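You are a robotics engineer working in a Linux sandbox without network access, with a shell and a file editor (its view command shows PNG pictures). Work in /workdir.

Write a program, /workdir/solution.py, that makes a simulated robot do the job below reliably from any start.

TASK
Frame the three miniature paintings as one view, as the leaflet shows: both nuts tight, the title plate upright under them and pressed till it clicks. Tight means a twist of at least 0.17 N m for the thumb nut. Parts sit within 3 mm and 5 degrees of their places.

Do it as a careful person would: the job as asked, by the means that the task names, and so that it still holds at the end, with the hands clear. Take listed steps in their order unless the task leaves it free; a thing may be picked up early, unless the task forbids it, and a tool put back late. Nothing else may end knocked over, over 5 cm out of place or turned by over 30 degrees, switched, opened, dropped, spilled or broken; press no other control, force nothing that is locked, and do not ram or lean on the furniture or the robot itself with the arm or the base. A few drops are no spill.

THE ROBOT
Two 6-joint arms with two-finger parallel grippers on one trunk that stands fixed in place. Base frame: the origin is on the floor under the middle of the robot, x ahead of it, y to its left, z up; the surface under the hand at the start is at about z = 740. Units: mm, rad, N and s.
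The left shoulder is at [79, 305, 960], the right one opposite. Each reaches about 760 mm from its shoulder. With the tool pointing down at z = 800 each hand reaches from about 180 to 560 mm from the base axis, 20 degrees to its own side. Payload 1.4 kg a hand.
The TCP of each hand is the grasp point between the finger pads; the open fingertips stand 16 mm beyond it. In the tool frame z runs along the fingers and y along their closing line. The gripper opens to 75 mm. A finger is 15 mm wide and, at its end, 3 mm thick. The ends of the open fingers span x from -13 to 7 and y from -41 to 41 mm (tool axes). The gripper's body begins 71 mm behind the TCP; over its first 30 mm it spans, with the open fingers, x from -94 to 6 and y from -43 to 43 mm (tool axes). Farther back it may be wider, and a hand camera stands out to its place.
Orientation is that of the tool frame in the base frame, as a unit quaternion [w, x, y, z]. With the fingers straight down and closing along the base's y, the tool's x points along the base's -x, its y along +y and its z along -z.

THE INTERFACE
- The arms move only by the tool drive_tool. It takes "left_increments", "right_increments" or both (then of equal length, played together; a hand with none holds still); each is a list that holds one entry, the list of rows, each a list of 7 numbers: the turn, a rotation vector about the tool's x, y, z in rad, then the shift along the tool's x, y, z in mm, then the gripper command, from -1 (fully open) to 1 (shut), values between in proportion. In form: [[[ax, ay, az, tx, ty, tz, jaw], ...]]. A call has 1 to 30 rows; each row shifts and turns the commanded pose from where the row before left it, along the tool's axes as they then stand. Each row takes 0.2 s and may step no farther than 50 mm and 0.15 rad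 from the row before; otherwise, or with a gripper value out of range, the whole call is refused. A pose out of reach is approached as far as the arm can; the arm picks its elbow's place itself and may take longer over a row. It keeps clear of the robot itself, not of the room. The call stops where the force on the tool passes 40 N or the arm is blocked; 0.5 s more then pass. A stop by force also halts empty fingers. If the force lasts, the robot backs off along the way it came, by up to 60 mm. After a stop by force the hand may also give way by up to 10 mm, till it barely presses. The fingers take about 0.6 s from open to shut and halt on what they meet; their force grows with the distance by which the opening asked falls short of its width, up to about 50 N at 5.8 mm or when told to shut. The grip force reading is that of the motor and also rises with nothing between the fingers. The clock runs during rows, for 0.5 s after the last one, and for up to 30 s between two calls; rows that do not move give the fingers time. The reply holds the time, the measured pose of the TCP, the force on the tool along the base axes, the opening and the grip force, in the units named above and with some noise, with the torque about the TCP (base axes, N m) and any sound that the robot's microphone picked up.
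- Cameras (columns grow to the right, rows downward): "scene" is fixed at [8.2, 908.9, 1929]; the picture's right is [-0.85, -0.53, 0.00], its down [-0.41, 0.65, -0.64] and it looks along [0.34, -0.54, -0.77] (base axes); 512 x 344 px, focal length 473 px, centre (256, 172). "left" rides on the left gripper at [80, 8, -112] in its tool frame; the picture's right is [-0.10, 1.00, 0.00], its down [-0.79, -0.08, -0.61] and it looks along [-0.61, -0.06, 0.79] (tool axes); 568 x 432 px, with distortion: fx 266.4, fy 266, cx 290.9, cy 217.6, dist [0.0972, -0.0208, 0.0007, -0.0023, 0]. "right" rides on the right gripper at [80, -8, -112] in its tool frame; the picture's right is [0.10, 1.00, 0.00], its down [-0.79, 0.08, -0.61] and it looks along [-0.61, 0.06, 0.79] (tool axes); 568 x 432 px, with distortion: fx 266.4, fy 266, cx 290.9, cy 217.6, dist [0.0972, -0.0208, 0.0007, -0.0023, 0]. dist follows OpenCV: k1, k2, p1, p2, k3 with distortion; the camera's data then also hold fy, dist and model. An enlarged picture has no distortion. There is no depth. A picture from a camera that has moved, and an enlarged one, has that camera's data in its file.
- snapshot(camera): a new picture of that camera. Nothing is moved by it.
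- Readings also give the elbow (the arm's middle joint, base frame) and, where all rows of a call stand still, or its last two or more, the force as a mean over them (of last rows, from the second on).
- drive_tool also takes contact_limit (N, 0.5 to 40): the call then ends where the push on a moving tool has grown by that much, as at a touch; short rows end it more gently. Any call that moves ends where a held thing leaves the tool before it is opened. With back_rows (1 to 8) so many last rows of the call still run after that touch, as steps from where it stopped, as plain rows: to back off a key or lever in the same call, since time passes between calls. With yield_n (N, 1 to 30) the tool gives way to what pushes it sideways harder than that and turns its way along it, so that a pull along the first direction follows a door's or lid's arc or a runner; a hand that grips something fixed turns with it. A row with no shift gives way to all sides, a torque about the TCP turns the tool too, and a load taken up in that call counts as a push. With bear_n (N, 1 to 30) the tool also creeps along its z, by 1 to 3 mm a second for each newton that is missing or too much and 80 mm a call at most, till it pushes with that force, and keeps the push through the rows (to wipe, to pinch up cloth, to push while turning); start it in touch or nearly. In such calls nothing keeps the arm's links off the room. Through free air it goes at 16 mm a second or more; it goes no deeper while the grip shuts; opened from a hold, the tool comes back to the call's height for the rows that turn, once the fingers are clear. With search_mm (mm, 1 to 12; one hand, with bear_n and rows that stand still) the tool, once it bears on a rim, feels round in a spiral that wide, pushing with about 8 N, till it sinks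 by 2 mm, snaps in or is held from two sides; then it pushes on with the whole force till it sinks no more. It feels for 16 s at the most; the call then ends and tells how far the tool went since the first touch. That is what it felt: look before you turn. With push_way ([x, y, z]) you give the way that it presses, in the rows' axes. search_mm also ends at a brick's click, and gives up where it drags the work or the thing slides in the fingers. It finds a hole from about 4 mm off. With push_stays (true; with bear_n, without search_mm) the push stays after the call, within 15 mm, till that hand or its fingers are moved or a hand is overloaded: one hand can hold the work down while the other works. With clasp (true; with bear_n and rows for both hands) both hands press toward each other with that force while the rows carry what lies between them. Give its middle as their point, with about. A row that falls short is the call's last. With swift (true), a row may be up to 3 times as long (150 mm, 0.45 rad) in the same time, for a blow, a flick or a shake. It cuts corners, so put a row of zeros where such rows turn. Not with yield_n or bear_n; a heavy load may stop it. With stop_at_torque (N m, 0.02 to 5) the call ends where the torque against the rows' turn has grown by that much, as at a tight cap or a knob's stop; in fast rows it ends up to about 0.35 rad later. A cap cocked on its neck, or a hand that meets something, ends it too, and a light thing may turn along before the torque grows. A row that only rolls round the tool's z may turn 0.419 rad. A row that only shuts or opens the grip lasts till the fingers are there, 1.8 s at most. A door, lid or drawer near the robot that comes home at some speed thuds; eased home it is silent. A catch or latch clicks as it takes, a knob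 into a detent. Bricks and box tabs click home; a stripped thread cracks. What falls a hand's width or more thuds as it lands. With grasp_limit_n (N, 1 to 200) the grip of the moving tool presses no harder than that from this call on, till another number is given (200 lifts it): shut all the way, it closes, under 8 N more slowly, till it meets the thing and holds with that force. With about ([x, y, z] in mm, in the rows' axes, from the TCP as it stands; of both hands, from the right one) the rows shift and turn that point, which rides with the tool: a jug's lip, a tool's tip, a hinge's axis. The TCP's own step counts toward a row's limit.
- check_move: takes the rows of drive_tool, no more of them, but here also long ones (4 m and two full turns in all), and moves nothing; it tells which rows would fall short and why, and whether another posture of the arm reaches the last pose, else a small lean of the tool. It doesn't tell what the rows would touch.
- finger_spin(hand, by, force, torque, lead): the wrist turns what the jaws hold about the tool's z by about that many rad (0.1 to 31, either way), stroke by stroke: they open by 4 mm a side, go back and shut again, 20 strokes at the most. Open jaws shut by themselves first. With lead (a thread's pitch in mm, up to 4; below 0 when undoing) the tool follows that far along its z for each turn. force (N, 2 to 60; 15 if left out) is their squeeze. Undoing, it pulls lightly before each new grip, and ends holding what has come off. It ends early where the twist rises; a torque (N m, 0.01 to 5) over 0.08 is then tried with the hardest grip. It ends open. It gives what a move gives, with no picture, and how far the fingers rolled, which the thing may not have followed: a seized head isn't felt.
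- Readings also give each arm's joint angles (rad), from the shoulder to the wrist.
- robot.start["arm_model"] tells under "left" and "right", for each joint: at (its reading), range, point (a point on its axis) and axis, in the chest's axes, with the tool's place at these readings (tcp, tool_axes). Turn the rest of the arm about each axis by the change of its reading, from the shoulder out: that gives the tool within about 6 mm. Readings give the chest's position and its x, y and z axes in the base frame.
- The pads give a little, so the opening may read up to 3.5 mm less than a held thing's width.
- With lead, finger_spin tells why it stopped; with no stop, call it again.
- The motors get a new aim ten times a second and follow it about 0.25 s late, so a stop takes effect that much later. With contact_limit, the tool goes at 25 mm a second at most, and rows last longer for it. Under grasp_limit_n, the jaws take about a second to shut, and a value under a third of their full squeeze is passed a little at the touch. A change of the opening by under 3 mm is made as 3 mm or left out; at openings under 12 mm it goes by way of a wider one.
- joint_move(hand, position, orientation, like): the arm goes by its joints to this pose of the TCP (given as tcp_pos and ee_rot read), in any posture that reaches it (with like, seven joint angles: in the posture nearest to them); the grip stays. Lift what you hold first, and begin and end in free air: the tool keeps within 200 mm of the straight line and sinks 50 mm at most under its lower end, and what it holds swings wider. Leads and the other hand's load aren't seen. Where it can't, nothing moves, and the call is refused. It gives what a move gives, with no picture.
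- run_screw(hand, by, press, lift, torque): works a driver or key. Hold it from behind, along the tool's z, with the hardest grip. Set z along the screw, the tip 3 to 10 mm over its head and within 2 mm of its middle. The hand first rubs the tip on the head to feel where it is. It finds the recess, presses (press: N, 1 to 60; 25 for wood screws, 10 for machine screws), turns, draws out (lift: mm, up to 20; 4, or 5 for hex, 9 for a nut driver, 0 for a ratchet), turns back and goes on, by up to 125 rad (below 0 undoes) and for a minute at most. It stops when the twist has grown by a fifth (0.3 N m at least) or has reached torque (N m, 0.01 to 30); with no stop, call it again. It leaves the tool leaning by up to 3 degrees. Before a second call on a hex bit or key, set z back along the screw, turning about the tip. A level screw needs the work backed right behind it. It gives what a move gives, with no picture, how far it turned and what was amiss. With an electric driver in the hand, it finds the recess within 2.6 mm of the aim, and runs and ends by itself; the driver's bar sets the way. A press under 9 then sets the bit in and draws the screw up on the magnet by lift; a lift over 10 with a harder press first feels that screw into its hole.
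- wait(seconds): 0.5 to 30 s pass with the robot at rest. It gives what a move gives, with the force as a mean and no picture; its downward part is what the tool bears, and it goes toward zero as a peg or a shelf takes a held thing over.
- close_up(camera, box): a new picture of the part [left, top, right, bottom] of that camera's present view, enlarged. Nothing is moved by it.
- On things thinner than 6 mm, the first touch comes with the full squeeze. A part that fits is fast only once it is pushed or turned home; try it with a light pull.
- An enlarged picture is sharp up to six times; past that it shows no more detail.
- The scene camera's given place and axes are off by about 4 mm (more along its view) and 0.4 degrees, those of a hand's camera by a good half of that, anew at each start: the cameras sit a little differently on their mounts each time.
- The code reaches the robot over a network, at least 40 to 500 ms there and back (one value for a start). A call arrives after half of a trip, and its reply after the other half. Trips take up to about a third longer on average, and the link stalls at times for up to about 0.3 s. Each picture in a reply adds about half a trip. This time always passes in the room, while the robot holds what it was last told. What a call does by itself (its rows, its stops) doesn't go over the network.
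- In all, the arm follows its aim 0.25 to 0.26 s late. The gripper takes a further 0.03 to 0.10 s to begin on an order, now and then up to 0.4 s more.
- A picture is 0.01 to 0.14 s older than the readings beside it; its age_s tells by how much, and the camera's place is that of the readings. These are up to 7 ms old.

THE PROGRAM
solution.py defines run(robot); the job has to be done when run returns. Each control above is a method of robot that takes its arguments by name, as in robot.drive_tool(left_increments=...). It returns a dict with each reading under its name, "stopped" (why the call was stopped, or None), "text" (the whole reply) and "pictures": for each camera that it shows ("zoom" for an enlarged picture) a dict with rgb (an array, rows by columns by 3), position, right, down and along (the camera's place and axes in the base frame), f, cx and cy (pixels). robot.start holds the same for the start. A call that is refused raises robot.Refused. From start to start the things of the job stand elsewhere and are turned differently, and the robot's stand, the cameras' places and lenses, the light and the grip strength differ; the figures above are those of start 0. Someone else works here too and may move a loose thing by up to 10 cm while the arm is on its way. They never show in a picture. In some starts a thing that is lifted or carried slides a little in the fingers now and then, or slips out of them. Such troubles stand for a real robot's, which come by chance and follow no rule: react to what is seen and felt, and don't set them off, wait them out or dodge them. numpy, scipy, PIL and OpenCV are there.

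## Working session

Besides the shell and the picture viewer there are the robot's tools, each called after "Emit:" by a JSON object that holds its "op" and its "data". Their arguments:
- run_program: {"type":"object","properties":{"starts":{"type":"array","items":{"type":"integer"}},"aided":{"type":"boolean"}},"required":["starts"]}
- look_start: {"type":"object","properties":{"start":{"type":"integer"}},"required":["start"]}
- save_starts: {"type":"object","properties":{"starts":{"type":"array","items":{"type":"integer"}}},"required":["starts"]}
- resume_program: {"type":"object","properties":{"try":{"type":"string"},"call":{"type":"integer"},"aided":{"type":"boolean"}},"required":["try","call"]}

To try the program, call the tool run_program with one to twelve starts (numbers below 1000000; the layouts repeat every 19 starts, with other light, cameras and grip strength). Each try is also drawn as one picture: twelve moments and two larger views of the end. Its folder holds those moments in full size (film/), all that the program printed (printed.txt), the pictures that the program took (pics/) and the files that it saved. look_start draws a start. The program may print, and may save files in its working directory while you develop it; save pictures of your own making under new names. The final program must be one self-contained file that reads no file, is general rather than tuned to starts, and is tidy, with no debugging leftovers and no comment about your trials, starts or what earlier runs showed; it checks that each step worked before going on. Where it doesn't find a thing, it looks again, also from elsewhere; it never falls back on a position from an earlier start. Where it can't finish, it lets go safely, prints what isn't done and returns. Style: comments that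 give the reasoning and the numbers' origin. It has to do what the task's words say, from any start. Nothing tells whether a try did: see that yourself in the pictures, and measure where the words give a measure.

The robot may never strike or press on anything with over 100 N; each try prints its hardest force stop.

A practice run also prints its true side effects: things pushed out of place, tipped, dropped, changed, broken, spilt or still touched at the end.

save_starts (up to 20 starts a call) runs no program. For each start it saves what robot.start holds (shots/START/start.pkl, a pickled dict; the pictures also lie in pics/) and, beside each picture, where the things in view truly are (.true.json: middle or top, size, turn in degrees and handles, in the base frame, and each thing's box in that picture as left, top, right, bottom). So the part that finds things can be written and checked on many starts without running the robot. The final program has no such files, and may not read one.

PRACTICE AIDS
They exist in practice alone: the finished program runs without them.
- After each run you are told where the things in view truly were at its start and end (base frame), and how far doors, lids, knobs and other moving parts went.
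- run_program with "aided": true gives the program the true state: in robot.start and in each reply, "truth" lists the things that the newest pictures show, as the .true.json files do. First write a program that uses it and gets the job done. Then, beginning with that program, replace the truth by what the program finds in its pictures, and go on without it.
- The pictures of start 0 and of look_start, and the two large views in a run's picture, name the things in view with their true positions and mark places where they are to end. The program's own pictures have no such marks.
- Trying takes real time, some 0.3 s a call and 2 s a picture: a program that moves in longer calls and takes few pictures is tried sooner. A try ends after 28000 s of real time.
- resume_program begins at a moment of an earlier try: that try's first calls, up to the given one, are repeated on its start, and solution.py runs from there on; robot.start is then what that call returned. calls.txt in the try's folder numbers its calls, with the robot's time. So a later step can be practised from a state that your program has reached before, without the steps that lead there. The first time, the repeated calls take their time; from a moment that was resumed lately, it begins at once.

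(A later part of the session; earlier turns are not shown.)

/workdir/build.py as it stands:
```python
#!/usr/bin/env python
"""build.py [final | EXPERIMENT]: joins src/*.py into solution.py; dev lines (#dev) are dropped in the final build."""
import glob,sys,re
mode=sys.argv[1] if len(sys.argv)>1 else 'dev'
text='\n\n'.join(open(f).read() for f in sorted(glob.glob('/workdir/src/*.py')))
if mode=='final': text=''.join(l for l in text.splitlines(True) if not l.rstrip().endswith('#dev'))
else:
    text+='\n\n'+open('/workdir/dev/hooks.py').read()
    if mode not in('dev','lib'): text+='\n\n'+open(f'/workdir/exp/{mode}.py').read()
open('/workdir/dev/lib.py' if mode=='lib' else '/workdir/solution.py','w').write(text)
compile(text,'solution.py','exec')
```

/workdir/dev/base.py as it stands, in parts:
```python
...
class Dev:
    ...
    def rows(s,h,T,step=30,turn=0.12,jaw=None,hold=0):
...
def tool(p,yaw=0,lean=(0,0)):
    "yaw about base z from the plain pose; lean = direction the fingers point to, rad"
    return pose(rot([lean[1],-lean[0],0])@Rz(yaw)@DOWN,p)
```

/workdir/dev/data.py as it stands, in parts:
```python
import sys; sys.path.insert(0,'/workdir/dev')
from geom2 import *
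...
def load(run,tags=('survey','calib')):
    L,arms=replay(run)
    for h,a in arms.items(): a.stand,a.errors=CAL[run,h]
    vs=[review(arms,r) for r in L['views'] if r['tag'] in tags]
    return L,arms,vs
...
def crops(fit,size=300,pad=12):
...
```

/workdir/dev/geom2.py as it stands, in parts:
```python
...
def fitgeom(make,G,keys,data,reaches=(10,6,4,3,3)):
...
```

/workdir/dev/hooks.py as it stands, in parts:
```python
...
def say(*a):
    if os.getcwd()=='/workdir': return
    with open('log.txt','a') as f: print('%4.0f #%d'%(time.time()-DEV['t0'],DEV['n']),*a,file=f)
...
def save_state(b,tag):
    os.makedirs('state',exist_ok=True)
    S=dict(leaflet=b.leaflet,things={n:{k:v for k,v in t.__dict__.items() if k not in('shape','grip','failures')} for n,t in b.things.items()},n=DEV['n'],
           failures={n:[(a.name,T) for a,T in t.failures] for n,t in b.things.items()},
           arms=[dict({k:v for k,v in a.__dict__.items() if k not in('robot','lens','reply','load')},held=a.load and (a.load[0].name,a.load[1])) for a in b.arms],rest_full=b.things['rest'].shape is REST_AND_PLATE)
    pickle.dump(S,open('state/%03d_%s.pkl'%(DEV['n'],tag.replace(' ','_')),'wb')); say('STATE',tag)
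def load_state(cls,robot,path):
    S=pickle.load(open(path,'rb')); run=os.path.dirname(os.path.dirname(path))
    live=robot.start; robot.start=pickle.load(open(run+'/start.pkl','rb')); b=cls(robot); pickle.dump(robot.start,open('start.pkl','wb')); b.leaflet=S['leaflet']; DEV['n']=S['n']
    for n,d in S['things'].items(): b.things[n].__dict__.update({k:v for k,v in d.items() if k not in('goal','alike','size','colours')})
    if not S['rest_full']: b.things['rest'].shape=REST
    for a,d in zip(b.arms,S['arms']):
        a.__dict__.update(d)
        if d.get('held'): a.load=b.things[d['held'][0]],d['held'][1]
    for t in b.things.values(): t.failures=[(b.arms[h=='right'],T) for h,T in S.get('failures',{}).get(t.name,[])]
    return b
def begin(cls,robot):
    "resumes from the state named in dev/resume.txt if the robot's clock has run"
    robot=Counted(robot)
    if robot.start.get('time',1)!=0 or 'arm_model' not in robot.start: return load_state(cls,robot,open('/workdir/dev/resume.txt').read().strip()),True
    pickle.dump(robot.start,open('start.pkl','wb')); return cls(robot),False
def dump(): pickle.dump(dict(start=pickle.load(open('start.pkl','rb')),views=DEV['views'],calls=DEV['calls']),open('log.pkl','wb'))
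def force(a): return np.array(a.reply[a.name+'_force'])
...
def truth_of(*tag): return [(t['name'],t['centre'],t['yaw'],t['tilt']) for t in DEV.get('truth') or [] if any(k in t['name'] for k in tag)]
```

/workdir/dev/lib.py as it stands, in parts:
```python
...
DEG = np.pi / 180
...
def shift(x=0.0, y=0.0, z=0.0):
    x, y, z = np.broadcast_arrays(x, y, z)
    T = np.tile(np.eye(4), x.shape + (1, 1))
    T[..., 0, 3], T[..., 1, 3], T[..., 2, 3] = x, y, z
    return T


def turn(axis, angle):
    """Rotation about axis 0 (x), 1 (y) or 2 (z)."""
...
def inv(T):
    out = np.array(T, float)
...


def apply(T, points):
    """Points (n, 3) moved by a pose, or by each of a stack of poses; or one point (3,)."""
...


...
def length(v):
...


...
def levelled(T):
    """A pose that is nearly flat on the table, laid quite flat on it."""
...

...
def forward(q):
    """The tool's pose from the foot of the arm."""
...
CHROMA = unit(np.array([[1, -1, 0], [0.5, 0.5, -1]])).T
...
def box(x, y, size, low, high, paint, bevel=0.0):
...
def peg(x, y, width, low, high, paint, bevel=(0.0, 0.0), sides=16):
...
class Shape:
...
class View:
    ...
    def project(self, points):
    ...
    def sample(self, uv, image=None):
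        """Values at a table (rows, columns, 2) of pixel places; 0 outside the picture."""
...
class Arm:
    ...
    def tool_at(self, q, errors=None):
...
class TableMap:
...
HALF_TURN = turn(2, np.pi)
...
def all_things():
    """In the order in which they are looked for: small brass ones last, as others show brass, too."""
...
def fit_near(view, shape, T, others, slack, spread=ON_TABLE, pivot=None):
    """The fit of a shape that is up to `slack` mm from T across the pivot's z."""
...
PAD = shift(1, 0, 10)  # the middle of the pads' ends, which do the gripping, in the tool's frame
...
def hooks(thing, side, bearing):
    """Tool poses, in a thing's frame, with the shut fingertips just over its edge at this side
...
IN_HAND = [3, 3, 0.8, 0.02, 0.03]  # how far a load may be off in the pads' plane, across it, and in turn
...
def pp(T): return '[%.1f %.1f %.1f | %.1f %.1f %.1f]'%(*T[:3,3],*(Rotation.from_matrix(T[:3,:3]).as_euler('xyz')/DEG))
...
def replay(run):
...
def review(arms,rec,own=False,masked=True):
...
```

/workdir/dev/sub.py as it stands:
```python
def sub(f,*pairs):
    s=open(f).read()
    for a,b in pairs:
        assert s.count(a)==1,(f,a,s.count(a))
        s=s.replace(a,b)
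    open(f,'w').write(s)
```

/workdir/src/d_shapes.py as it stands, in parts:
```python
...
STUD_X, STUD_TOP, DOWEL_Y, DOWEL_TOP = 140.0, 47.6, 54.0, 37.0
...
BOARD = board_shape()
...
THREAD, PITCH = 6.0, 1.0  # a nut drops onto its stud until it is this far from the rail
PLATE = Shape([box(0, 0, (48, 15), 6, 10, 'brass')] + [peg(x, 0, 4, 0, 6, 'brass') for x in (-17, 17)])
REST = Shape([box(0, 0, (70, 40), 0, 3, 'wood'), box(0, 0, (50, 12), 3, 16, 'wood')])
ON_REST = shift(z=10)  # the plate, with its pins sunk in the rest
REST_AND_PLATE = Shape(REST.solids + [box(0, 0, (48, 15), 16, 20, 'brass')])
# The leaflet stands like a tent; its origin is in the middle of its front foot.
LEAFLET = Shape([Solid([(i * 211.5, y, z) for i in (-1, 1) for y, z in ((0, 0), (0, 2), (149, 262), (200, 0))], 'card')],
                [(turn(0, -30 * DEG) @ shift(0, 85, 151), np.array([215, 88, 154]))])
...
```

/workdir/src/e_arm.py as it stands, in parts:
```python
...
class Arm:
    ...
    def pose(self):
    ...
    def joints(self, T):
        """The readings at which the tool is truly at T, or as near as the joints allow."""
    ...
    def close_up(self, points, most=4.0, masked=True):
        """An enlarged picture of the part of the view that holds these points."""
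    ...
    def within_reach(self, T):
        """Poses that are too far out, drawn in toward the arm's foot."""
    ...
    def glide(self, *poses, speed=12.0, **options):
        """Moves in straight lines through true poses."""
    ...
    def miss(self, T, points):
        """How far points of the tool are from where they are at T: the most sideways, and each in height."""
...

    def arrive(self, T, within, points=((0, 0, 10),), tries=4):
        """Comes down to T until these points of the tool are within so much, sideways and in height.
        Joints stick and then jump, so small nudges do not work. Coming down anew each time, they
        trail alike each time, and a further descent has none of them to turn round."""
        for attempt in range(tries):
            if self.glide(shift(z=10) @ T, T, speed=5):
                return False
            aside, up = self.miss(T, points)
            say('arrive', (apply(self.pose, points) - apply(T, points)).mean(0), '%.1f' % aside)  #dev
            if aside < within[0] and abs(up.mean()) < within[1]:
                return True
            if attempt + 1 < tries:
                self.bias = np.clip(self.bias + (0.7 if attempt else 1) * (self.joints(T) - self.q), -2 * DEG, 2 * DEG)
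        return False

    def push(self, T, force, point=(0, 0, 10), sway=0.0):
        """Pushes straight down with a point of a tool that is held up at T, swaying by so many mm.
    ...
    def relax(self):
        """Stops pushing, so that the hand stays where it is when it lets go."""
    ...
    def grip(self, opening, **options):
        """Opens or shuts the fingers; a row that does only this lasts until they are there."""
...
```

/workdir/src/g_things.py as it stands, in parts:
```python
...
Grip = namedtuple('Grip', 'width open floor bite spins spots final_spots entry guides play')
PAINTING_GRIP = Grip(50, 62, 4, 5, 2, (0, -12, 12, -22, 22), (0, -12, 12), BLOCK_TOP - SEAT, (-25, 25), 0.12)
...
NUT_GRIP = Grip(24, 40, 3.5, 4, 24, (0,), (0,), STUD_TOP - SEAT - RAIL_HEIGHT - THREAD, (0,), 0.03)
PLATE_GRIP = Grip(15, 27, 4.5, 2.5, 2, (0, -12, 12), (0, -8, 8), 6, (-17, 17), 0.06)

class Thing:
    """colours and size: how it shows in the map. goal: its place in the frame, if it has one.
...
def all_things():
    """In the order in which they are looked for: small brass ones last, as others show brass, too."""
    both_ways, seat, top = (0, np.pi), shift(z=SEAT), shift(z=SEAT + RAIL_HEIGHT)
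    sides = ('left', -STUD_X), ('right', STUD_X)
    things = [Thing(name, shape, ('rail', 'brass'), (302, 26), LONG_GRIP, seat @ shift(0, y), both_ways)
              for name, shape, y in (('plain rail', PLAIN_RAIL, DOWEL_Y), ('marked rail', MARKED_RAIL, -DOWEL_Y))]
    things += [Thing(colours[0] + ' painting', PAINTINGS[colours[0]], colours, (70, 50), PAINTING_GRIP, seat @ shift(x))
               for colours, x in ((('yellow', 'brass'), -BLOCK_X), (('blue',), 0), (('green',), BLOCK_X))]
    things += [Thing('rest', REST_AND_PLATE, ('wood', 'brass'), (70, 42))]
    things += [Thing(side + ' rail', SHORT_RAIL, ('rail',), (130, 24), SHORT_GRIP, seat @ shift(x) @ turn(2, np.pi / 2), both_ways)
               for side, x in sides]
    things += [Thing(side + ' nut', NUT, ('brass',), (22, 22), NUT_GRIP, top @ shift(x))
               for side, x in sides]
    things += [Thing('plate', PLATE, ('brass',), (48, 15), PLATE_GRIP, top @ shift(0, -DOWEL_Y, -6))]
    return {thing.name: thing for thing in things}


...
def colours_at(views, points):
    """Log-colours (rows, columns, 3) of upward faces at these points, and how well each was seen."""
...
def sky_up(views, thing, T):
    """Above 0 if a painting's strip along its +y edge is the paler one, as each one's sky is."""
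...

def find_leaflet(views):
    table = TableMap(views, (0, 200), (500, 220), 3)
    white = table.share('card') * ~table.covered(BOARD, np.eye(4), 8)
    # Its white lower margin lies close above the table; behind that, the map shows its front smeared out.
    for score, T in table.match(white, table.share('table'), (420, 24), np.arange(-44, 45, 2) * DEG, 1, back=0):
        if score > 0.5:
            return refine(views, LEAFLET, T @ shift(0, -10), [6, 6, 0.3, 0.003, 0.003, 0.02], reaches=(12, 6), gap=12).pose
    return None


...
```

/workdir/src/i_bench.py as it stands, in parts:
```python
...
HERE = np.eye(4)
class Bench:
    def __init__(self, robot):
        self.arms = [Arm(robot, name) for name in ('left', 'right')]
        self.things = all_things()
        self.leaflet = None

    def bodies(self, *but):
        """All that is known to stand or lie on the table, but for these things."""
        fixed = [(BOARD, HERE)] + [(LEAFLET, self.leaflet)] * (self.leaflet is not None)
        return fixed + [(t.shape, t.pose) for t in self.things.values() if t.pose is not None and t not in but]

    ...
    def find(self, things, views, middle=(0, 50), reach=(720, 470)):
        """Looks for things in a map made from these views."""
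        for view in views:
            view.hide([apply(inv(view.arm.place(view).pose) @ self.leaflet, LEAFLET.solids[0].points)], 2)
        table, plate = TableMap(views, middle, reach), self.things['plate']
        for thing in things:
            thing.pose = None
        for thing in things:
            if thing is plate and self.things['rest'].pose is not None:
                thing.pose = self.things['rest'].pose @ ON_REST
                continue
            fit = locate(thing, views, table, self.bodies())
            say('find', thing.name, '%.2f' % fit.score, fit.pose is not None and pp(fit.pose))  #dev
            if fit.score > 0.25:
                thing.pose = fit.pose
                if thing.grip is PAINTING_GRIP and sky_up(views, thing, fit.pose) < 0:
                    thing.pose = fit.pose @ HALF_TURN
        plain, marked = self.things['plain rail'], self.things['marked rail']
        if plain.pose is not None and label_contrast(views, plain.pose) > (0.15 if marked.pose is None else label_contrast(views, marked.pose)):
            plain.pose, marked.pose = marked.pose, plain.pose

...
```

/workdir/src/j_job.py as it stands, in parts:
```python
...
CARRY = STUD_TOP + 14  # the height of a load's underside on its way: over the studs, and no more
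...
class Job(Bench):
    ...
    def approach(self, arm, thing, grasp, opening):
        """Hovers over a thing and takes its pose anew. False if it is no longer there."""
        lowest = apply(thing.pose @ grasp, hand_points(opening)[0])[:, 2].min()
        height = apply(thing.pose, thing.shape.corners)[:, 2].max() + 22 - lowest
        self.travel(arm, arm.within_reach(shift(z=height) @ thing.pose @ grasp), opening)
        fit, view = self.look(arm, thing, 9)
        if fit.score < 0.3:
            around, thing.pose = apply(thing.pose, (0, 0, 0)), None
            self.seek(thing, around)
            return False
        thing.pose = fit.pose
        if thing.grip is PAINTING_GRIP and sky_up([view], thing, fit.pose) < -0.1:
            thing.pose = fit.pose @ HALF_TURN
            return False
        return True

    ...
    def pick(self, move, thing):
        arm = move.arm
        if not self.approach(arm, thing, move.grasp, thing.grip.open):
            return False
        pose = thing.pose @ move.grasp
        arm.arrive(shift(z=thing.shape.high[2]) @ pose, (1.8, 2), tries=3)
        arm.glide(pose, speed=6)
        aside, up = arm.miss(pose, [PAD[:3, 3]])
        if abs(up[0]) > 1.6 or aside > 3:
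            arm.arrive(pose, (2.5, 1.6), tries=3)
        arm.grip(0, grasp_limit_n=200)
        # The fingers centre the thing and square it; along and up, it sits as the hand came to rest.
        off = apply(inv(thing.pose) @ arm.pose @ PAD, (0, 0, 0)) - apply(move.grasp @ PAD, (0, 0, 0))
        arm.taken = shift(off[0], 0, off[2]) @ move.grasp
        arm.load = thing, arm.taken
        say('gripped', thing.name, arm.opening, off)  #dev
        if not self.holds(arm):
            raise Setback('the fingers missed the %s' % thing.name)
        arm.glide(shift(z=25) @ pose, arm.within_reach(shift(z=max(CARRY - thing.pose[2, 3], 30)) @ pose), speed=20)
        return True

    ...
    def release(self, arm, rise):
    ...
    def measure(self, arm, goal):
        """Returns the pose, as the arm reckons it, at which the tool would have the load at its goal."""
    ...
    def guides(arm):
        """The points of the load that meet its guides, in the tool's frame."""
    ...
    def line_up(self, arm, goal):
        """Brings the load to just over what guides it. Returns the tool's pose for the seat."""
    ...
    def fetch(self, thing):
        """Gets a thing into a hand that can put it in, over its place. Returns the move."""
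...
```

View /tmp/a.jpg

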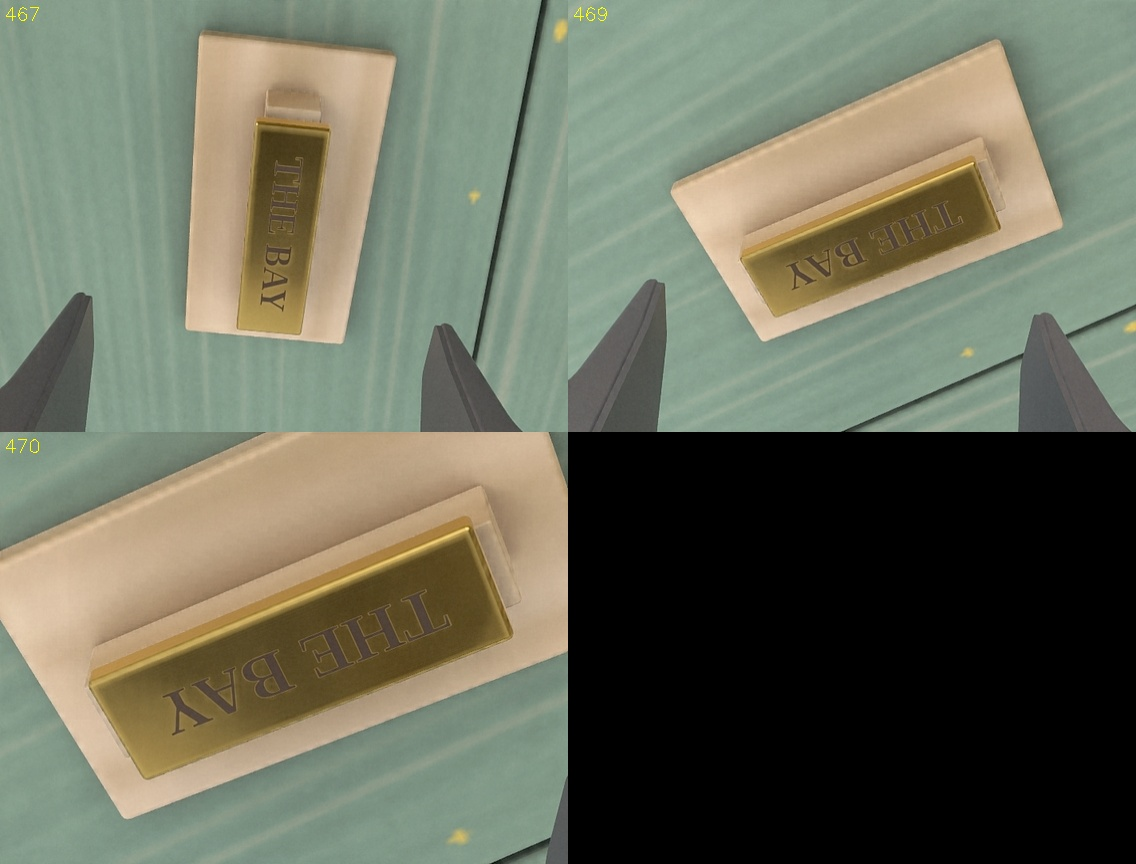

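```bash
cd /workdir && cat > /tmp/n2.py <<'E'
import sys; sys.path.insert(0,'/workdir/dev')
from data import *
L,arms=replay('026_start15')
V={r['n']:review(arms,r,True) for r in L['views'] if r['n']>464}
print(V.keys())
S=pickle.load(open('/workdir/runs/020_start15/state/266_right_rail.pkl','rb'))
def make(G): return Shape([box(0,0,(G['L'],G['W']),0,G['h'],'wood',0.5),box(0,0,(G['pl'],G['pw']),G['h'],16,'wood',0.5),box(0,0,(G['l'],G['w']),16,20,'brass',G['b'])])
G=dict(L=70,W=40,h=4,pl=54,pw=12,l=48,w=15,b=.7)
T0=levelled(S['things']['rest']['pose'])
data=[]
for n,v in V.items():
    f=fit_near(v,make(G),T0,[],9,[8,8,3,.01,.01,.15]); print(n,f.score,pp(f.pose)); data.append(dict(views=[v],T=f.pose,spread=[4,4,1.5,.01,.01,.05]))
G=fitgeom(make,G,['h','pl','pw','l','w','W'],data,reaches=(10,8,6,4,4,3,3))
for it in data: print(pp(it['cur']),it['fit'].score)
top=np.hstack([crops(it['fit'],480)[0] for it in data]); rows=[]
for it in data:
    x,y=np.meshgrid(np.arange(-24,24,.1),-np.arange(-7.5,7.5,.1)); v=it['views'][0]
    rows.append(v.sample(v.project(apply(it['cur']@HALF_TURN,np.stack([x,y,0*x+20],-1))))[...,::-1].astype(np.uint8))
cv2.imwrite('/tmp/a.jpg',np.vstack([top,np.hstack(rows)])); cv2.imwrite('/tmp/b.png',cv2.resize(rows[-1],None,fx=3,fy=3))
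E
./py /tmp/n2.py
```

```text
dict_keys([467, 469, 470])
467 0.6993059609259269 [245.4 -6.2 -1.4 | -0.3 0.0 175.0]
469 0.6358196985961417 [245.2 -6.2 -1.5 | -0.3 0.4 174.8]
470 0.5792646152759455 [245.2 -6.1 -1.5 | -0.2 0.4 174.7]
10 0.631 h=4.26 pl=51.76 pw=10.33 l=47.52 w=14.30 W=39.91
8 0.759 h=4.50 pl=51.39 pw=10.70 l=47.77 w=14.54 W=39.94
6 0.794 h=4.65 pl=51.23 pw=10.74 l=47.81 w=14.57 W=39.91
4 0.792 h=4.66 pl=51.01 pw=10.72 l=47.79 w=14.59 W=39.90
4 0.798 h=4.60 pl=51.01 pw=10.70 l=47.80 w=14.58 W=39.91
3 0.784 h=4.58 pl=50.88 pw=10.66 l=47.81 w=14.58 W=39.92
3 0.789 h=4.56 pl=50.79 pw=10.65 l=47.81 w=14.57 W=39.92
[245.4 -6.2 -1.9 | -0.0 -0.2 175.0] 0.7274043834195061
[245.3 -6.1 -1.9 | -0.3 -0.0 175.0] 0.8417431395169405
[245.3 -6.1 -2.0 | -0.2 -0.1 175.0] 0.7976160324492567
```

View /tmp/a.jpg

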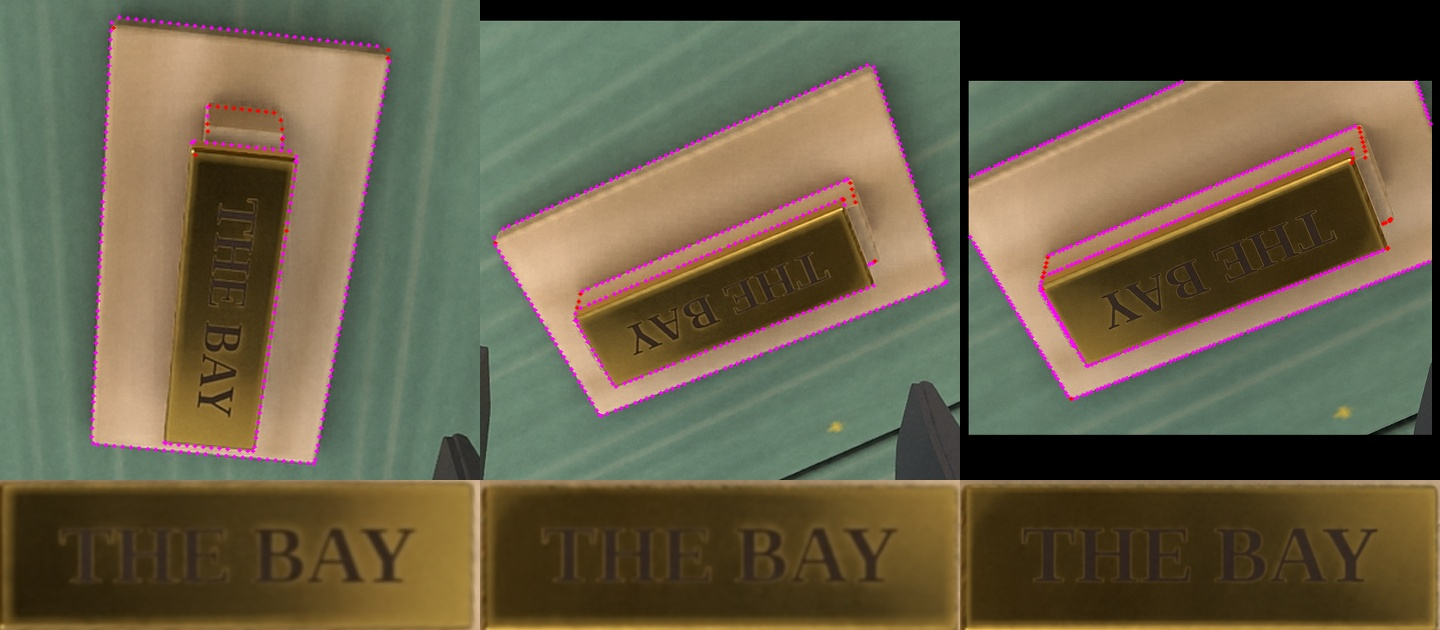

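View /tmp/b.png

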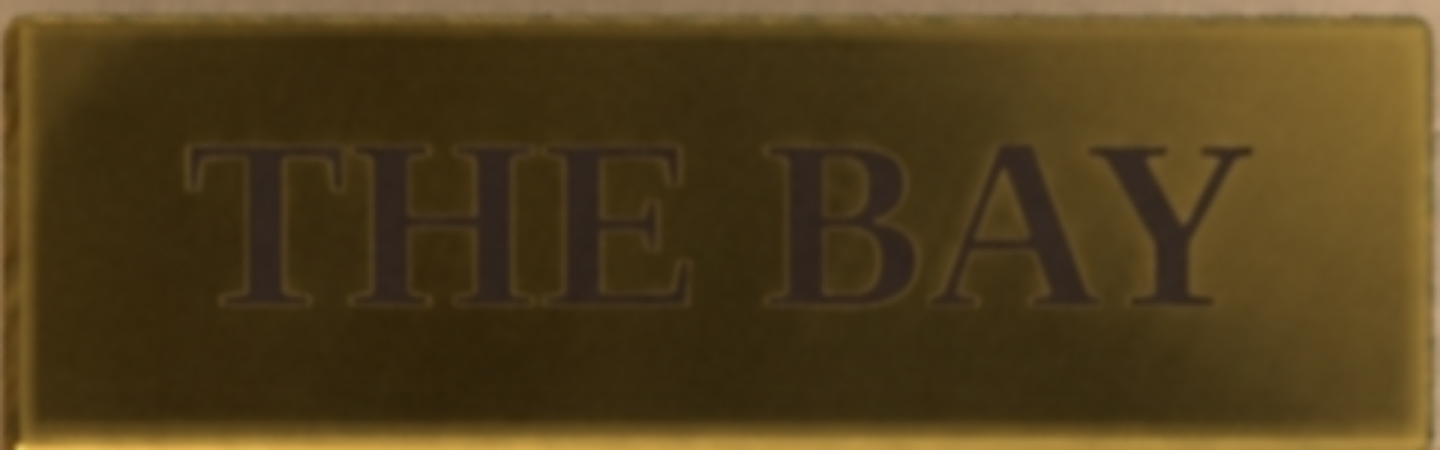

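```bash
cd /workdir && python - <<'E'
import sys; sys.path.insert(0,'dev')
from sub import sub
s=open('src/d_shapes.py').read()
i,j=s.index("PLATE = Shape("),s.index("# The leaflet stands")
s=s[:i]+'''# The plate shares its rest's frame, so that its pins end 10 mm over its origin.
REST = Shape([box(0, 0, (70, 40), 0, 4.3, 'wood', 0.5), box(0, 0, (54, 10.8), 4.3, 16, 'wood', 0.5)])
PLATE = Shape([box(0, 0, (47.9, 14.8), 16, 20, 'brass', 0.6)] + [peg(x, 0, 4, 10, 16, 'brass') for x in (-17, 17)])
PLATE_ON_REST = Shape(REST.solids + PLATE.solids[:1])
# The thick strokes of the plate's lettering, THE BAY: x and y of both ends.
TITLE = [(-15.2, -2.5, -15.2, 2.5), (-17, 2.5, -13.4, 2.5), (-11, -2.5, -11, 2.5), (-7.2, -2.5, -7.2, 2.5),
         (-4.5, -2.5, -4.5, 2.5), (2.8, -2.5, 2.8, 2.5), (5.6, 2, 6, -2), (10, 2.2, 12, -2.5),
         (13.3, 2.5, 15, -0.3), (15, -0.3, 15, -2.5)]
'''+s[j:]
open('src/d_shapes.py','w').write(s)
sub('src/g_things.py',
("PLATE_GRIP = Grip(15, 27, 4.5, 2.5,","PLATE_GRIP = Grip(15, 27, 14.5, 2.5,"),
("    things += [Thing('rest', REST_AND_PLATE, ('wood', 'brass'), (70, 42))]\n","    things += [Thing('plate', PLATE_ON_REST, ('wood', 'brass'), (70, 42), PLATE_GRIP, top @ shift(0, -DOWEL_Y, -16))]\n"),
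("    things += [Thing('plate', PLATE, ('brass',), (48, 15), PLATE_GRIP, top @ shift(0, -DOWEL_Y, -6))]\n",""),
("def find_leaflet(views):",'''def title_up(views, T):
    """Above 0 if the plate's lettering, which is less yellow than its brass, matches better upright."""
    cell = 0.2
    x, y = np.meshgrid(np.arange(-100, 101) * cell, np.arange(-25, 26) * cell)
    yellow = (colours_at(views, apply(T, np.stack([x, y, 0 * x + 20], -1)))[0] @ CHROMA[:, 1]).astype(np.float32)
    letters = np.zeros(x.shape, np.float32)
    for stroke in np.reshape(TITLE, (-1, 2, 2)):
        cv2.line(letters, *((stroke - (x[0, 0], y[0, 0])) / cell).round().astype(int).tolist(), -1, 5)
    yellow, letters = (cv2.GaussianBlur(v, (0, 0), 1) - cv2.GaussianBlur(v, (0, 0), 10) for v in (yellow, letters))
    upright, inverted = (cv2.matchTemplate(v, letters[5:-5, 5:-5], cv2.TM_CCOEFF_NORMED).max() for v in (yellow, yellow[::-1, ::-1]))
    say('title %.2f %.2f' % (upright, inverted))  #dev
    return upright - inverted


def uprightness(views, thing, T):
    """Below 0 if a thing that has a top and a bottom looks turned by half a turn from T."""
    return sky_up(views, thing, T) if thing.grip is PAINTING_GRIP else title_up(views, T) if thing.grip is PLATE_GRIP else 0


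def find_leaflet(views):'''))
sub('src/i_bench.py',
("        self.leaflet = None\n","        self.leaflet = self.rest = None  # their poses; the rest counts on its own once the plate is off it\n"),
("        fixed = [(BOARD, HERE)] + [(LEAFLET, self.leaflet)] * (self.leaflet is not None)\n","        fixed = [(shape, T) for shape, T in ((BOARD, HERE), (LEAFLET, self.leaflet), (REST, self.rest)) if T is not None]\n"),
("        table, plate = TableMap(views, middle, reach), self.things['plate']\n","        table = TableMap(views, middle, reach)\n"),
("""            if thing is plate and self.things['rest'].pose is not None:
                thing.pose = self.things['rest'].pose @ ON_REST
                continue
""",""),
("""                thing.pose = fit.pose
                if thing.grip is PAINTING_GRIP and sky_up(views, thing, fit.pose) < 0:
                    thing.pose = fit.pose @ HALF_TURN
""","""                # Lettering cannot be read from afar; until it is, the plate is taken to face the robot.
                up = fit.pose[0, 0] if thing.grip is PLATE_GRIP else uprightness(views, thing, fit.pose)
                thing.pose = fit.pose @ HALF_TURN if up < 0 else fit.pose
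"""))
sub('src/j_job.py',
("        if thing.grip is PAINTING_GRIP and sky_up([view], thing, fit.pose) < -0.1:","        if uprightness([view], thing, fit.pose) < -0.1:"),
("        arm.glide(shift(z=25) @ pose, arm.within_reach(shift(z=max(CARRY","        if thing.shape is PLATE_ON_REST:\n            thing.shape, self.rest = PLATE, thing.pose\n        arm.glide(shift(z=25) @ pose, arm.within_reach(shift(z=max(CARRY"))
sub('src/e_arm.py',
("                self.bias = np.clip(self.bias + (0.7 if attempt else 1) * (self.joints(T) - self.q), -2 * DEG, 2 * DEG)\n",
"""                self.bias = self.bias + (0.7 if attempt else 1) * (self.joints(T) - self.q)
                self.bias /= max(abs(self.bias).max() / (6 * DEG), self.miss_by(self.bias) / 14, 1)  # in case it is blocked
"""),
("    def arrive(self, T, within,",'''    def miss_by(self, change):
        return length((forward(self.q + change) - forward(self.q))[:3, 3])

    def arrive(self, T, within,'''))
sub('dev/hooks.py',("rest_full=b.things['rest'].shape is REST_AND_PLATE","rest=b.rest"),
("""    for n,d in S['things'].items(): b.things[n].__dict__.update(""","""    if 'rest' in S['things']:
        T=S['things'].pop('rest')['pose']; S['things']['plate']['pose']=T@HALF_TURN if T[0,0]<0 else T
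    b.rest=S.get('rest')
    for n,d in S['things'].items(): b.things[n].__dict__.update("""),
("    if not S['rest_full']: b.things['rest'].shape=REST\n","    if b.rest is not None: b.things['plate'].shape=PLATE\n"))
E
cat > exp/plate.py <<'E'
def run(robot):
    b,resumed=begin(Job,robot)
    try:
        plate=b.things['plate']
        move=b.fetch(plate); arm=move.arm; save_state(b,'plate fetched')
        seat=b.line_up(arm,move.to); say(truth_of('title'))
        for z in 2,-2:
            arm.glide(shift(z=z)@seat,speed=3); say('down',arm.miss(seat,b.guides(arm)),truth_of('title'))
        arm.push(shift(z=arm.miss(seat,[PAD[:3,3]])[1][0])@seat,3,sway=2); say('pushed',arm.miss(seat,b.guides(arm)),truth_of('title'))
        arm.relax(); b.measure(arm,move.to); say(truth_of('title'))
        b.release(arm,30); say(truth_of('title')); arm.close_up(apply(plate.goal,PLATE.corners),4); save_state(b,'plate in')
        TIP=np.array([1.25,0,16]); T=move.to@move.grasp; T=shift(*(apply(plate.goal,(0,0,22))-apply(T,TIP)))@T
        arm.grip(0); arm.arrive(shift(z=6)@T,(1.2,2),[TIP]); arm.glide(shift(z=-3)@T,speed=3)
        for f in 4,7,10,13,16,20,24,28,32:
            h=apply(arm.pose,TIP)-apply(T,TIP)
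            tr=arm.push(shift(z=h[2])@T,f,TIP); say('press',f,apply(arm.pose,TIP)-apply(T,TIP),force(arm),truth_of('title'))
            if tr or 'click' in arm.reply['text']: break
        arm.relax(); arm.glide(shift(z=30)@T); arm.close_up(apply(plate.goal,PLATE.corners),4); say(truth_of('title'))
    except Setback as e: say('SETBACK',e); print(e)
    finally: dump(); save_state(b,'end')
E
./build.py plate; ls runs/026_start15/state; echo /workdir/runs/026_start15/state/470_end.pkl > dev/resume.txt; tail -2 runs/026_start15/calls.txt
```

```text
464_left_nut.pkl
470_end.pkl
469 882.7 s close_up
470 882.9 s close_up
```

Emit:
{"op": "resume_program", "data": {"try": "026_start15", "call": 470, "aided": true}}

```text
start 15: the program ran to its end; ended at 938 s after 41 calls; force stops 0; side effects: none; picture: runs/027_start15/film.png
truly, at the start (base frame, mm): miniature painting middle [373.0, 78.0, 748.0], turned -53.0 degrees; miniature painting middle [518.0, -558.0, 748.0], turned -18.0 degrees; miniature painting middle [360.0, 210.0, 748.0], turned 71.0 degrees; marked long frame rail middle [596.0, -537.0, 750.0], turned -90.0 degrees; long frame rail middle [527.0, 268.0, 750.0], turned 90.0 degrees; short frame rail middle [250.0, 11.0, 750.0], turned -136.0 degrees; short frame rail middle [297.0, -461.0, 750.0], turned 146.0 degrees; thumb nut middle [461.0, 32.0, 747.0], turned -99.0 degrees; thumb nut middle [474.0, 211.0, 747.0], turned -16.0 degrees; title plate middle [473.0, -446.0, 755.0], turned -95.0 degrees; plate rest middle [473.0, -446.0, 748.0], turned -95.0 degrees; backing board middle [480.0, -200.0, 767.0], turned -90.0 degrees
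truly, at the end (base frame, mm): miniature painting middle [481.0, -124.0, 763.0], turned -90.0 degrees; miniature painting middle [480.0, -200.0, 763.0], turned -90.0 degrees; miniature painting middle [480.0, -276.0, 763.0], turned -90.0 degrees; marked long frame rail middle [426.0, -200.0, 765.0], turned 90.0 degrees; long frame rail middle [534.0, -200.0, 765.0], turned 90.0 degrees; short frame rail middle [480.0, -60.0, 765.0], turned 0.0 degrees; short frame rail middle [479.0, -341.0, 765.0], turned 180.0 degrees; thumb nut middle [480.0, -340.0, 782.0], turned -161.0 degrees; thumb nut middle [481.0, -60.0, 782.0], turned 37.0 degrees; title plate middle [426.0, -200.0, 774.0], turned -91.0 degrees; backing board middle [480.0, -200.0, 767.0], turned -90.0 degrees; plate rest middle [469.0, -446.0, 748.0], turned -95.0 degrees; leaflet middle [766.0, -255.0, 873.0], turned -98.0 degrees
```

```bash
cd /workdir && cat runs/027_start15/log.txt | sed -e 's/  */ /g' | cut -c1-200; ./mont.py /tmp/a.jpg 3 $(ls runs/027_start15/fits/*plate*) runs/027_start15/pics/$(ls runs/027_start15/pics | grep -v json | tail -1)
```

```text
 484 #470 PLAN plate ('right', True, '0.1', '[-1.9 0.0 30.8 | 180.0 -5.0 -0.0]', '[0.0 -54.0 18.8 | 0.0 0.0 0.0]')
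 484 #470 route 0 0 11.4
 490 #472 look plate 0.69 131 [-1.4 0.9 -0.3 | 0.1 -0.1 0.6]
 490 #472 title 0.84 0.39
 492 #473 arrive [-0.16 1.87 3.9 ] 1.9
 493 #474 arrive [ 1.78 -0. -0.6 ] 1.8
 496 #476 gripped plate 13.9 [ 0.78 -0.24 -1.6 ]
 499 #477 route 0 40 10.4
 504 #478 STATE plate fetched
 506 #479 held 0.84 46 4 1 [1.9 -0.1 -0.5 | -0.1 -1.2 0.6]
 507 #480 board 0.58 227 [-0.7 -0.3 0.1 | -0.1 0.0 0.4]
 507 #480 to goal [0.4 -1.7 31.7 | 0.2 -1.1 1.4]
 510 #481 arrive [-0.45 -1.13 2.47] 1.4
 513 #482 arrive [-0.71 0.06 0.04] 0.7
 515 #483 held 0.78 40 4 1 [1.8 -0.0 -0.9 | -0.0 -4.7 0.4]
 516 #484 board 0.58 219 [-0.8 -0.4 0.2 | -0.0 0.0 0.6]
 516 #484 to goal [-2.3 -0.5 8.7 | 0.6 -3.4 0.1]
 520 #485 arrive [-0.01 -0.22 0.37] 0.3
 521 #486 held 0.80 43 4 1 [2.3 -0.2 -0.1 | -0.5 -1.3 0.6]
 523 #487 board 0.60 225 [-0.7 -0.3 0.2 | 0.0 -0.0 0.4]
 523 #487 to goal [-0.9 -0.7 10.3 | 0.1 3.2 -0.1]
 523 #487 [('title plate', [425.0, -197.0, 783.0], -91.0, 5)]
 529 #488 down (np.float64(2.0289020798064668), array([4.66, 4.71])) [('title plate', [426.0, -200.0, 778.0], -91.0, 2)]
 533 #489 down (np.float64(2.505529162481207), array([3.9 , 3.99])) [('title plate', [426.0, -200.0, 777.0], -91.0, 2)]
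 543 #490 pushed (np.float64(2.725860294306775), array([3.65, 3.82])) [('title plate', [426.0, -199.0, 777.0], -91.0, 2)]
 547 #492 held 0.80 40 4 1 [1.8 -0.2 -0.8 | -0.3 -4.7 0.6]
 548 #493 board 0.58 217 [-2.0 -0.3 0.0 | 0.1 0.0 0.4]
 549 #493 to goal [2.1 -0.1 4.2 | 0.6 -3.8 0.0]
 549 #493 [('title plate', [426.0, -199.0, 778.0], -91.0, 1)]
 552 #495 [('title plate', [426.0, -200.0, 775.0], -91.0, 0)]
 553 #496 STATE plate in
 556 #498 arrive [ 0.7 -0.04 -1.15] 0.7
 562 #500 press 4 [ 1.72 1.81 -0.04] [-4.9 -0.8 5.7] [('title plate', [426.0, -200.0, 775.0], -91.0, 0)]
 565 #501 press 7 [ 0.34 1.22 -0.32] [1.9 0.3 9.2] [('title plate', [426.0, -200.0, 775.0], -91.0, 0)]
 568 #502 press 10 [ 0.45 1. -0.21] [ 0.2 -0.6 10. ] [('title plate', [426.0, -200.0, 775.0], -91.0, 0)]
 571 #503 press 13 [ 0.56 0.76 -1.09] [ 1.4 0.3 13.2] [('title plate', [426.0, -200.0, 775.0], -91.0, 2)]
 574 #504 TEXT ['heard: snap']
 574 #504 press 16 [ 0.17 0.23 -1.79] [-2.3 -0.7 14.8] [('title plate', [426.0, -200.0, 774.0], -91.0, 0)]
 577 #505 press 20 [ 0.49 0.55 -2.56] [-1.8 -0.6 20.4] [('title plate', [426.0, -200.0, 774.0], -91.0, 0)]
 581 #506 press 24 [ 1.62 -0.11 -3.36] [ 0.2 -0.5 24.8] [('title plate', [426.0, -200.0, 774.0], -91.0, 0)]
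 583 #507 press 28 [ 2.06 -0.7 -4.98] [-2.9 -0.1 28.6] [('title plate', [426.0, -200.0, 774.0], -91.0, 0)]
 586 #508 press 32 [ 3.02 -3.42 -7.57] [ 0.3 0.5 30.6] [('title plate', [426.0, -200.0, 774.0], -91.0, 0)]
 593 #511 [('title plate', [426.0, -200.0, 774.0], -91.0, 0)]
 593 #511 STATE end
```

View /tmp/a.jpg

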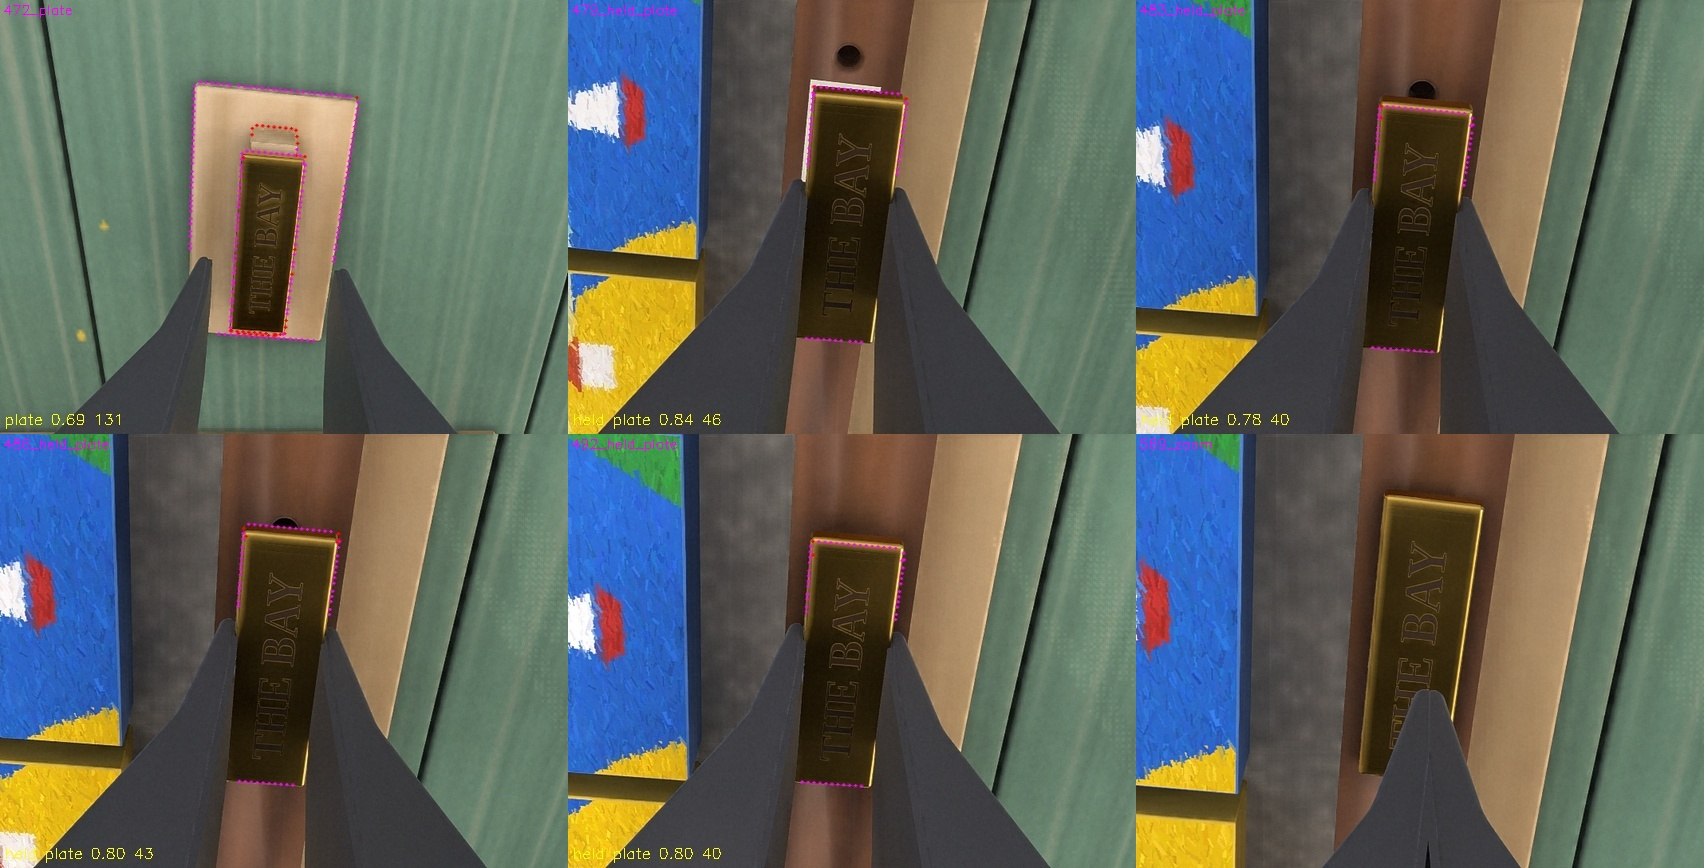

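View /workdir/runs/027_start15/film.png

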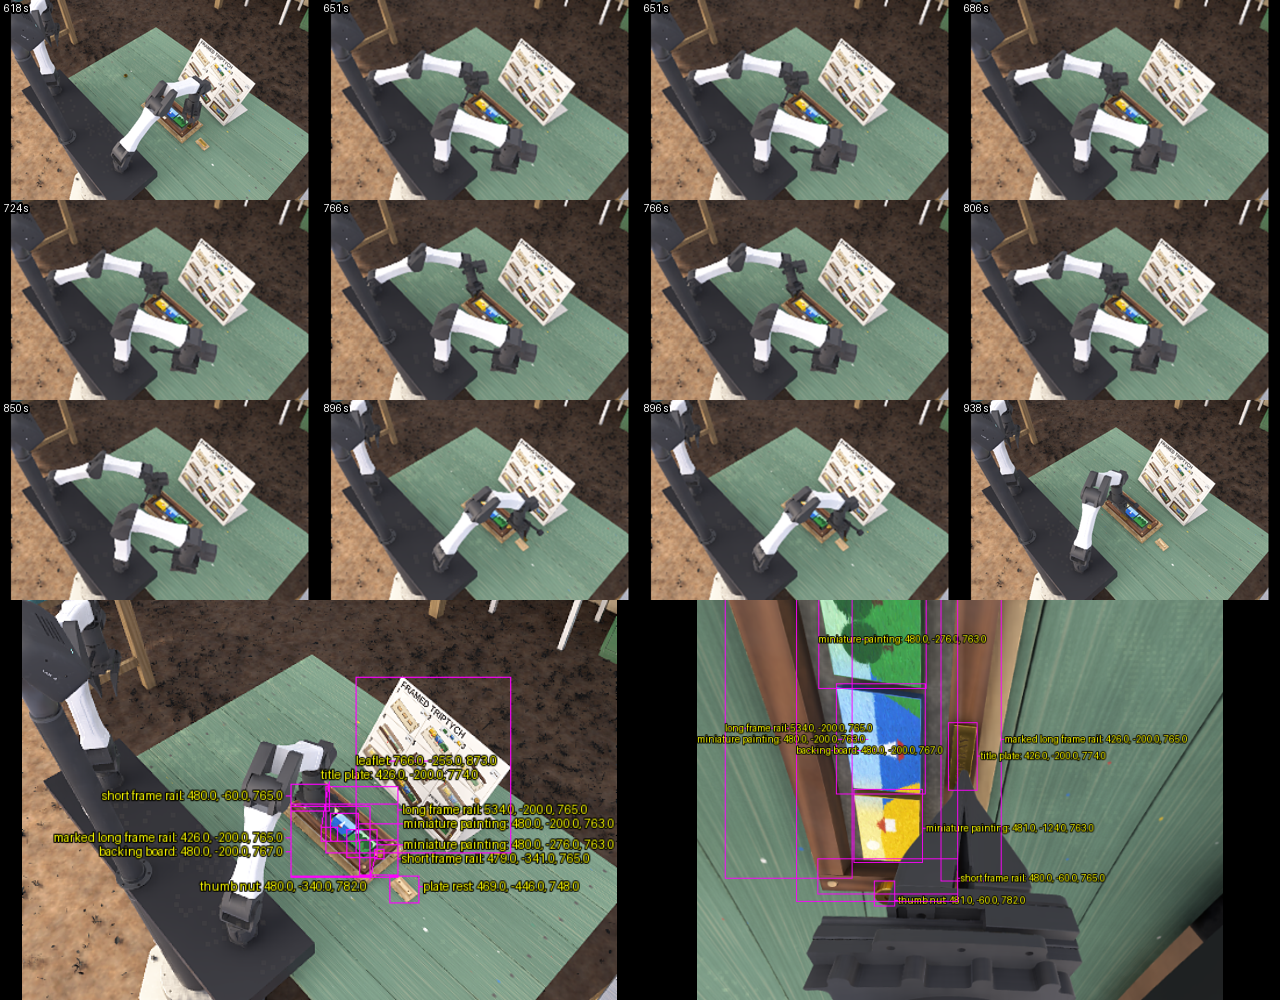

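```bash
cd /workdir && ./build.py lib && cat > /tmp/n3.py <<'E'
import sys; sys.path.insert(0,'/workdir/dev')
from data import *
L,arms=replay('027_start15'); S=pickle.load(open('/workdir/runs/027_start15/state/478_plate_fetched.pkl','rb'))
taken=S['arms'][1]['taken']; a=arms['right']
others=[(BOARD,HERE)]+[(t.shape,t.goal) for t in all_things().values() if t.name!='plate']
pins=PLATE.solids[1:]
shapes=dict(bevel=PLATE,plain=Shape([box(0,0,(47.9,14.8),16,20,'brass')]+pins),
 top=Shape([box(0,0,(48,15),16,19.95,'brass',0.5),box(0,0,(46.4,13.4),19,20,'mirror')]+pins),
 crease=Shape([box(0,0,(47.6,14.7),16,19.8,'brass')]+pins))
out=[]
for k,sh in shapes.items():
    row=[]
    for r in L['views']:
        if r['n'] in(479,483,486,492):
            v=review(arms,r,True); tool=a.tool_at(v.q); pivot=tool@PAD@turn(0,np.pi/2)
            f=fit_near(v,sh,tool@inv(taken),others,4,np.r_[IN_HAND,.06],pivot); print(k,r['n'],'%.2f %d'%(f.score,f.support),pp(taken@inv(tool)@f.pose),apply(taken@inv(tool)@f.pose,(0,0,10)))
            row.append(crops(f,400)[0])
    out.append(np.hstack(row))
cv2.imwrite('/tmp/a.jpg',np.vstack(out[1:3]))
E
./py /tmp/n3.py
```

```text
bevel 479 0.84 46 [1.9 -0.1 -0.5 | -0.1 -1.2 0.6] [ 1.73 -0.07  9.47]
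bevel 483 0.78 40 [1.8 -0.0 -0.9 | -0.0 -4.7 0.4] [ 0.94 -0.05  9.1 ]
bevel 486 0.80 43 [2.3 -0.2 -0.1 | -0.5 -1.3 0.6] [ 2.11 -0.16  9.92]
bevel 492 0.80 40 [1.8 -0.2 -0.8 | -0.3 -4.7 0.6] [ 1.01 -0.13  9.18]
plain 479 0.81 48 [2.0 -0.0 -1.1 | -0.1 -1.9 0.4] [ 1.65 -0.    8.87]
plain 483 0.78 47 [2.5 -0.1 -0.6 | -0.1 -2.2 0.5] [ 2.09 -0.08  9.41]
plain 486 0.77 46 [2.5 -0.1 -0.5 | -0.4 -2.3 0.5] [ 2.14 -0.08  9.5 ]
plain 492 0.74 44 [2.5 -0.1 -0.5 | -0.4 -2.3 0.5] [ 2.11 -0.08  9.44]
top 479 0.59 61 [-1.5 -0.4 -4.7 | 0.0 3.7 -0.1] [-0.87 -0.42  5.29]
top 483 0.62 64 [-0.9 -0.5 -4.0 | -0.1 3.1 0.0] [-0.34 -0.46  6.  ]
top 486 0.63 66 [-0.8 -0.4 -3.9 | 0.2 3.0 0.0] [-0.28 -0.41  6.05]
top 492 0.62 58 [-0.8 -0.4 -4.0 | 0.3 2.9 0.4] [-0.26 -0.47  6.01]
crease 479 0.89 54 [-0.8 0.1 -4.2 | 0.0 2.8 0.1] [-0.34  0.13  5.76]
crease 483 0.74 45 [2.3 -0.1 -0.4 | -0.0 -0.9 0.7] [ 2.1  -0.13  9.64]
crease 486 0.85 51 [-0.8 -0.0 -4.3 | -0.1 3.0 0.3] [-0.25 -0.01  5.73]
crease 492 0.71 43 [2.8 -0.0 0.3 | -0.3 -1.9 0.4] [ 2.49  0.03 10.31]
```

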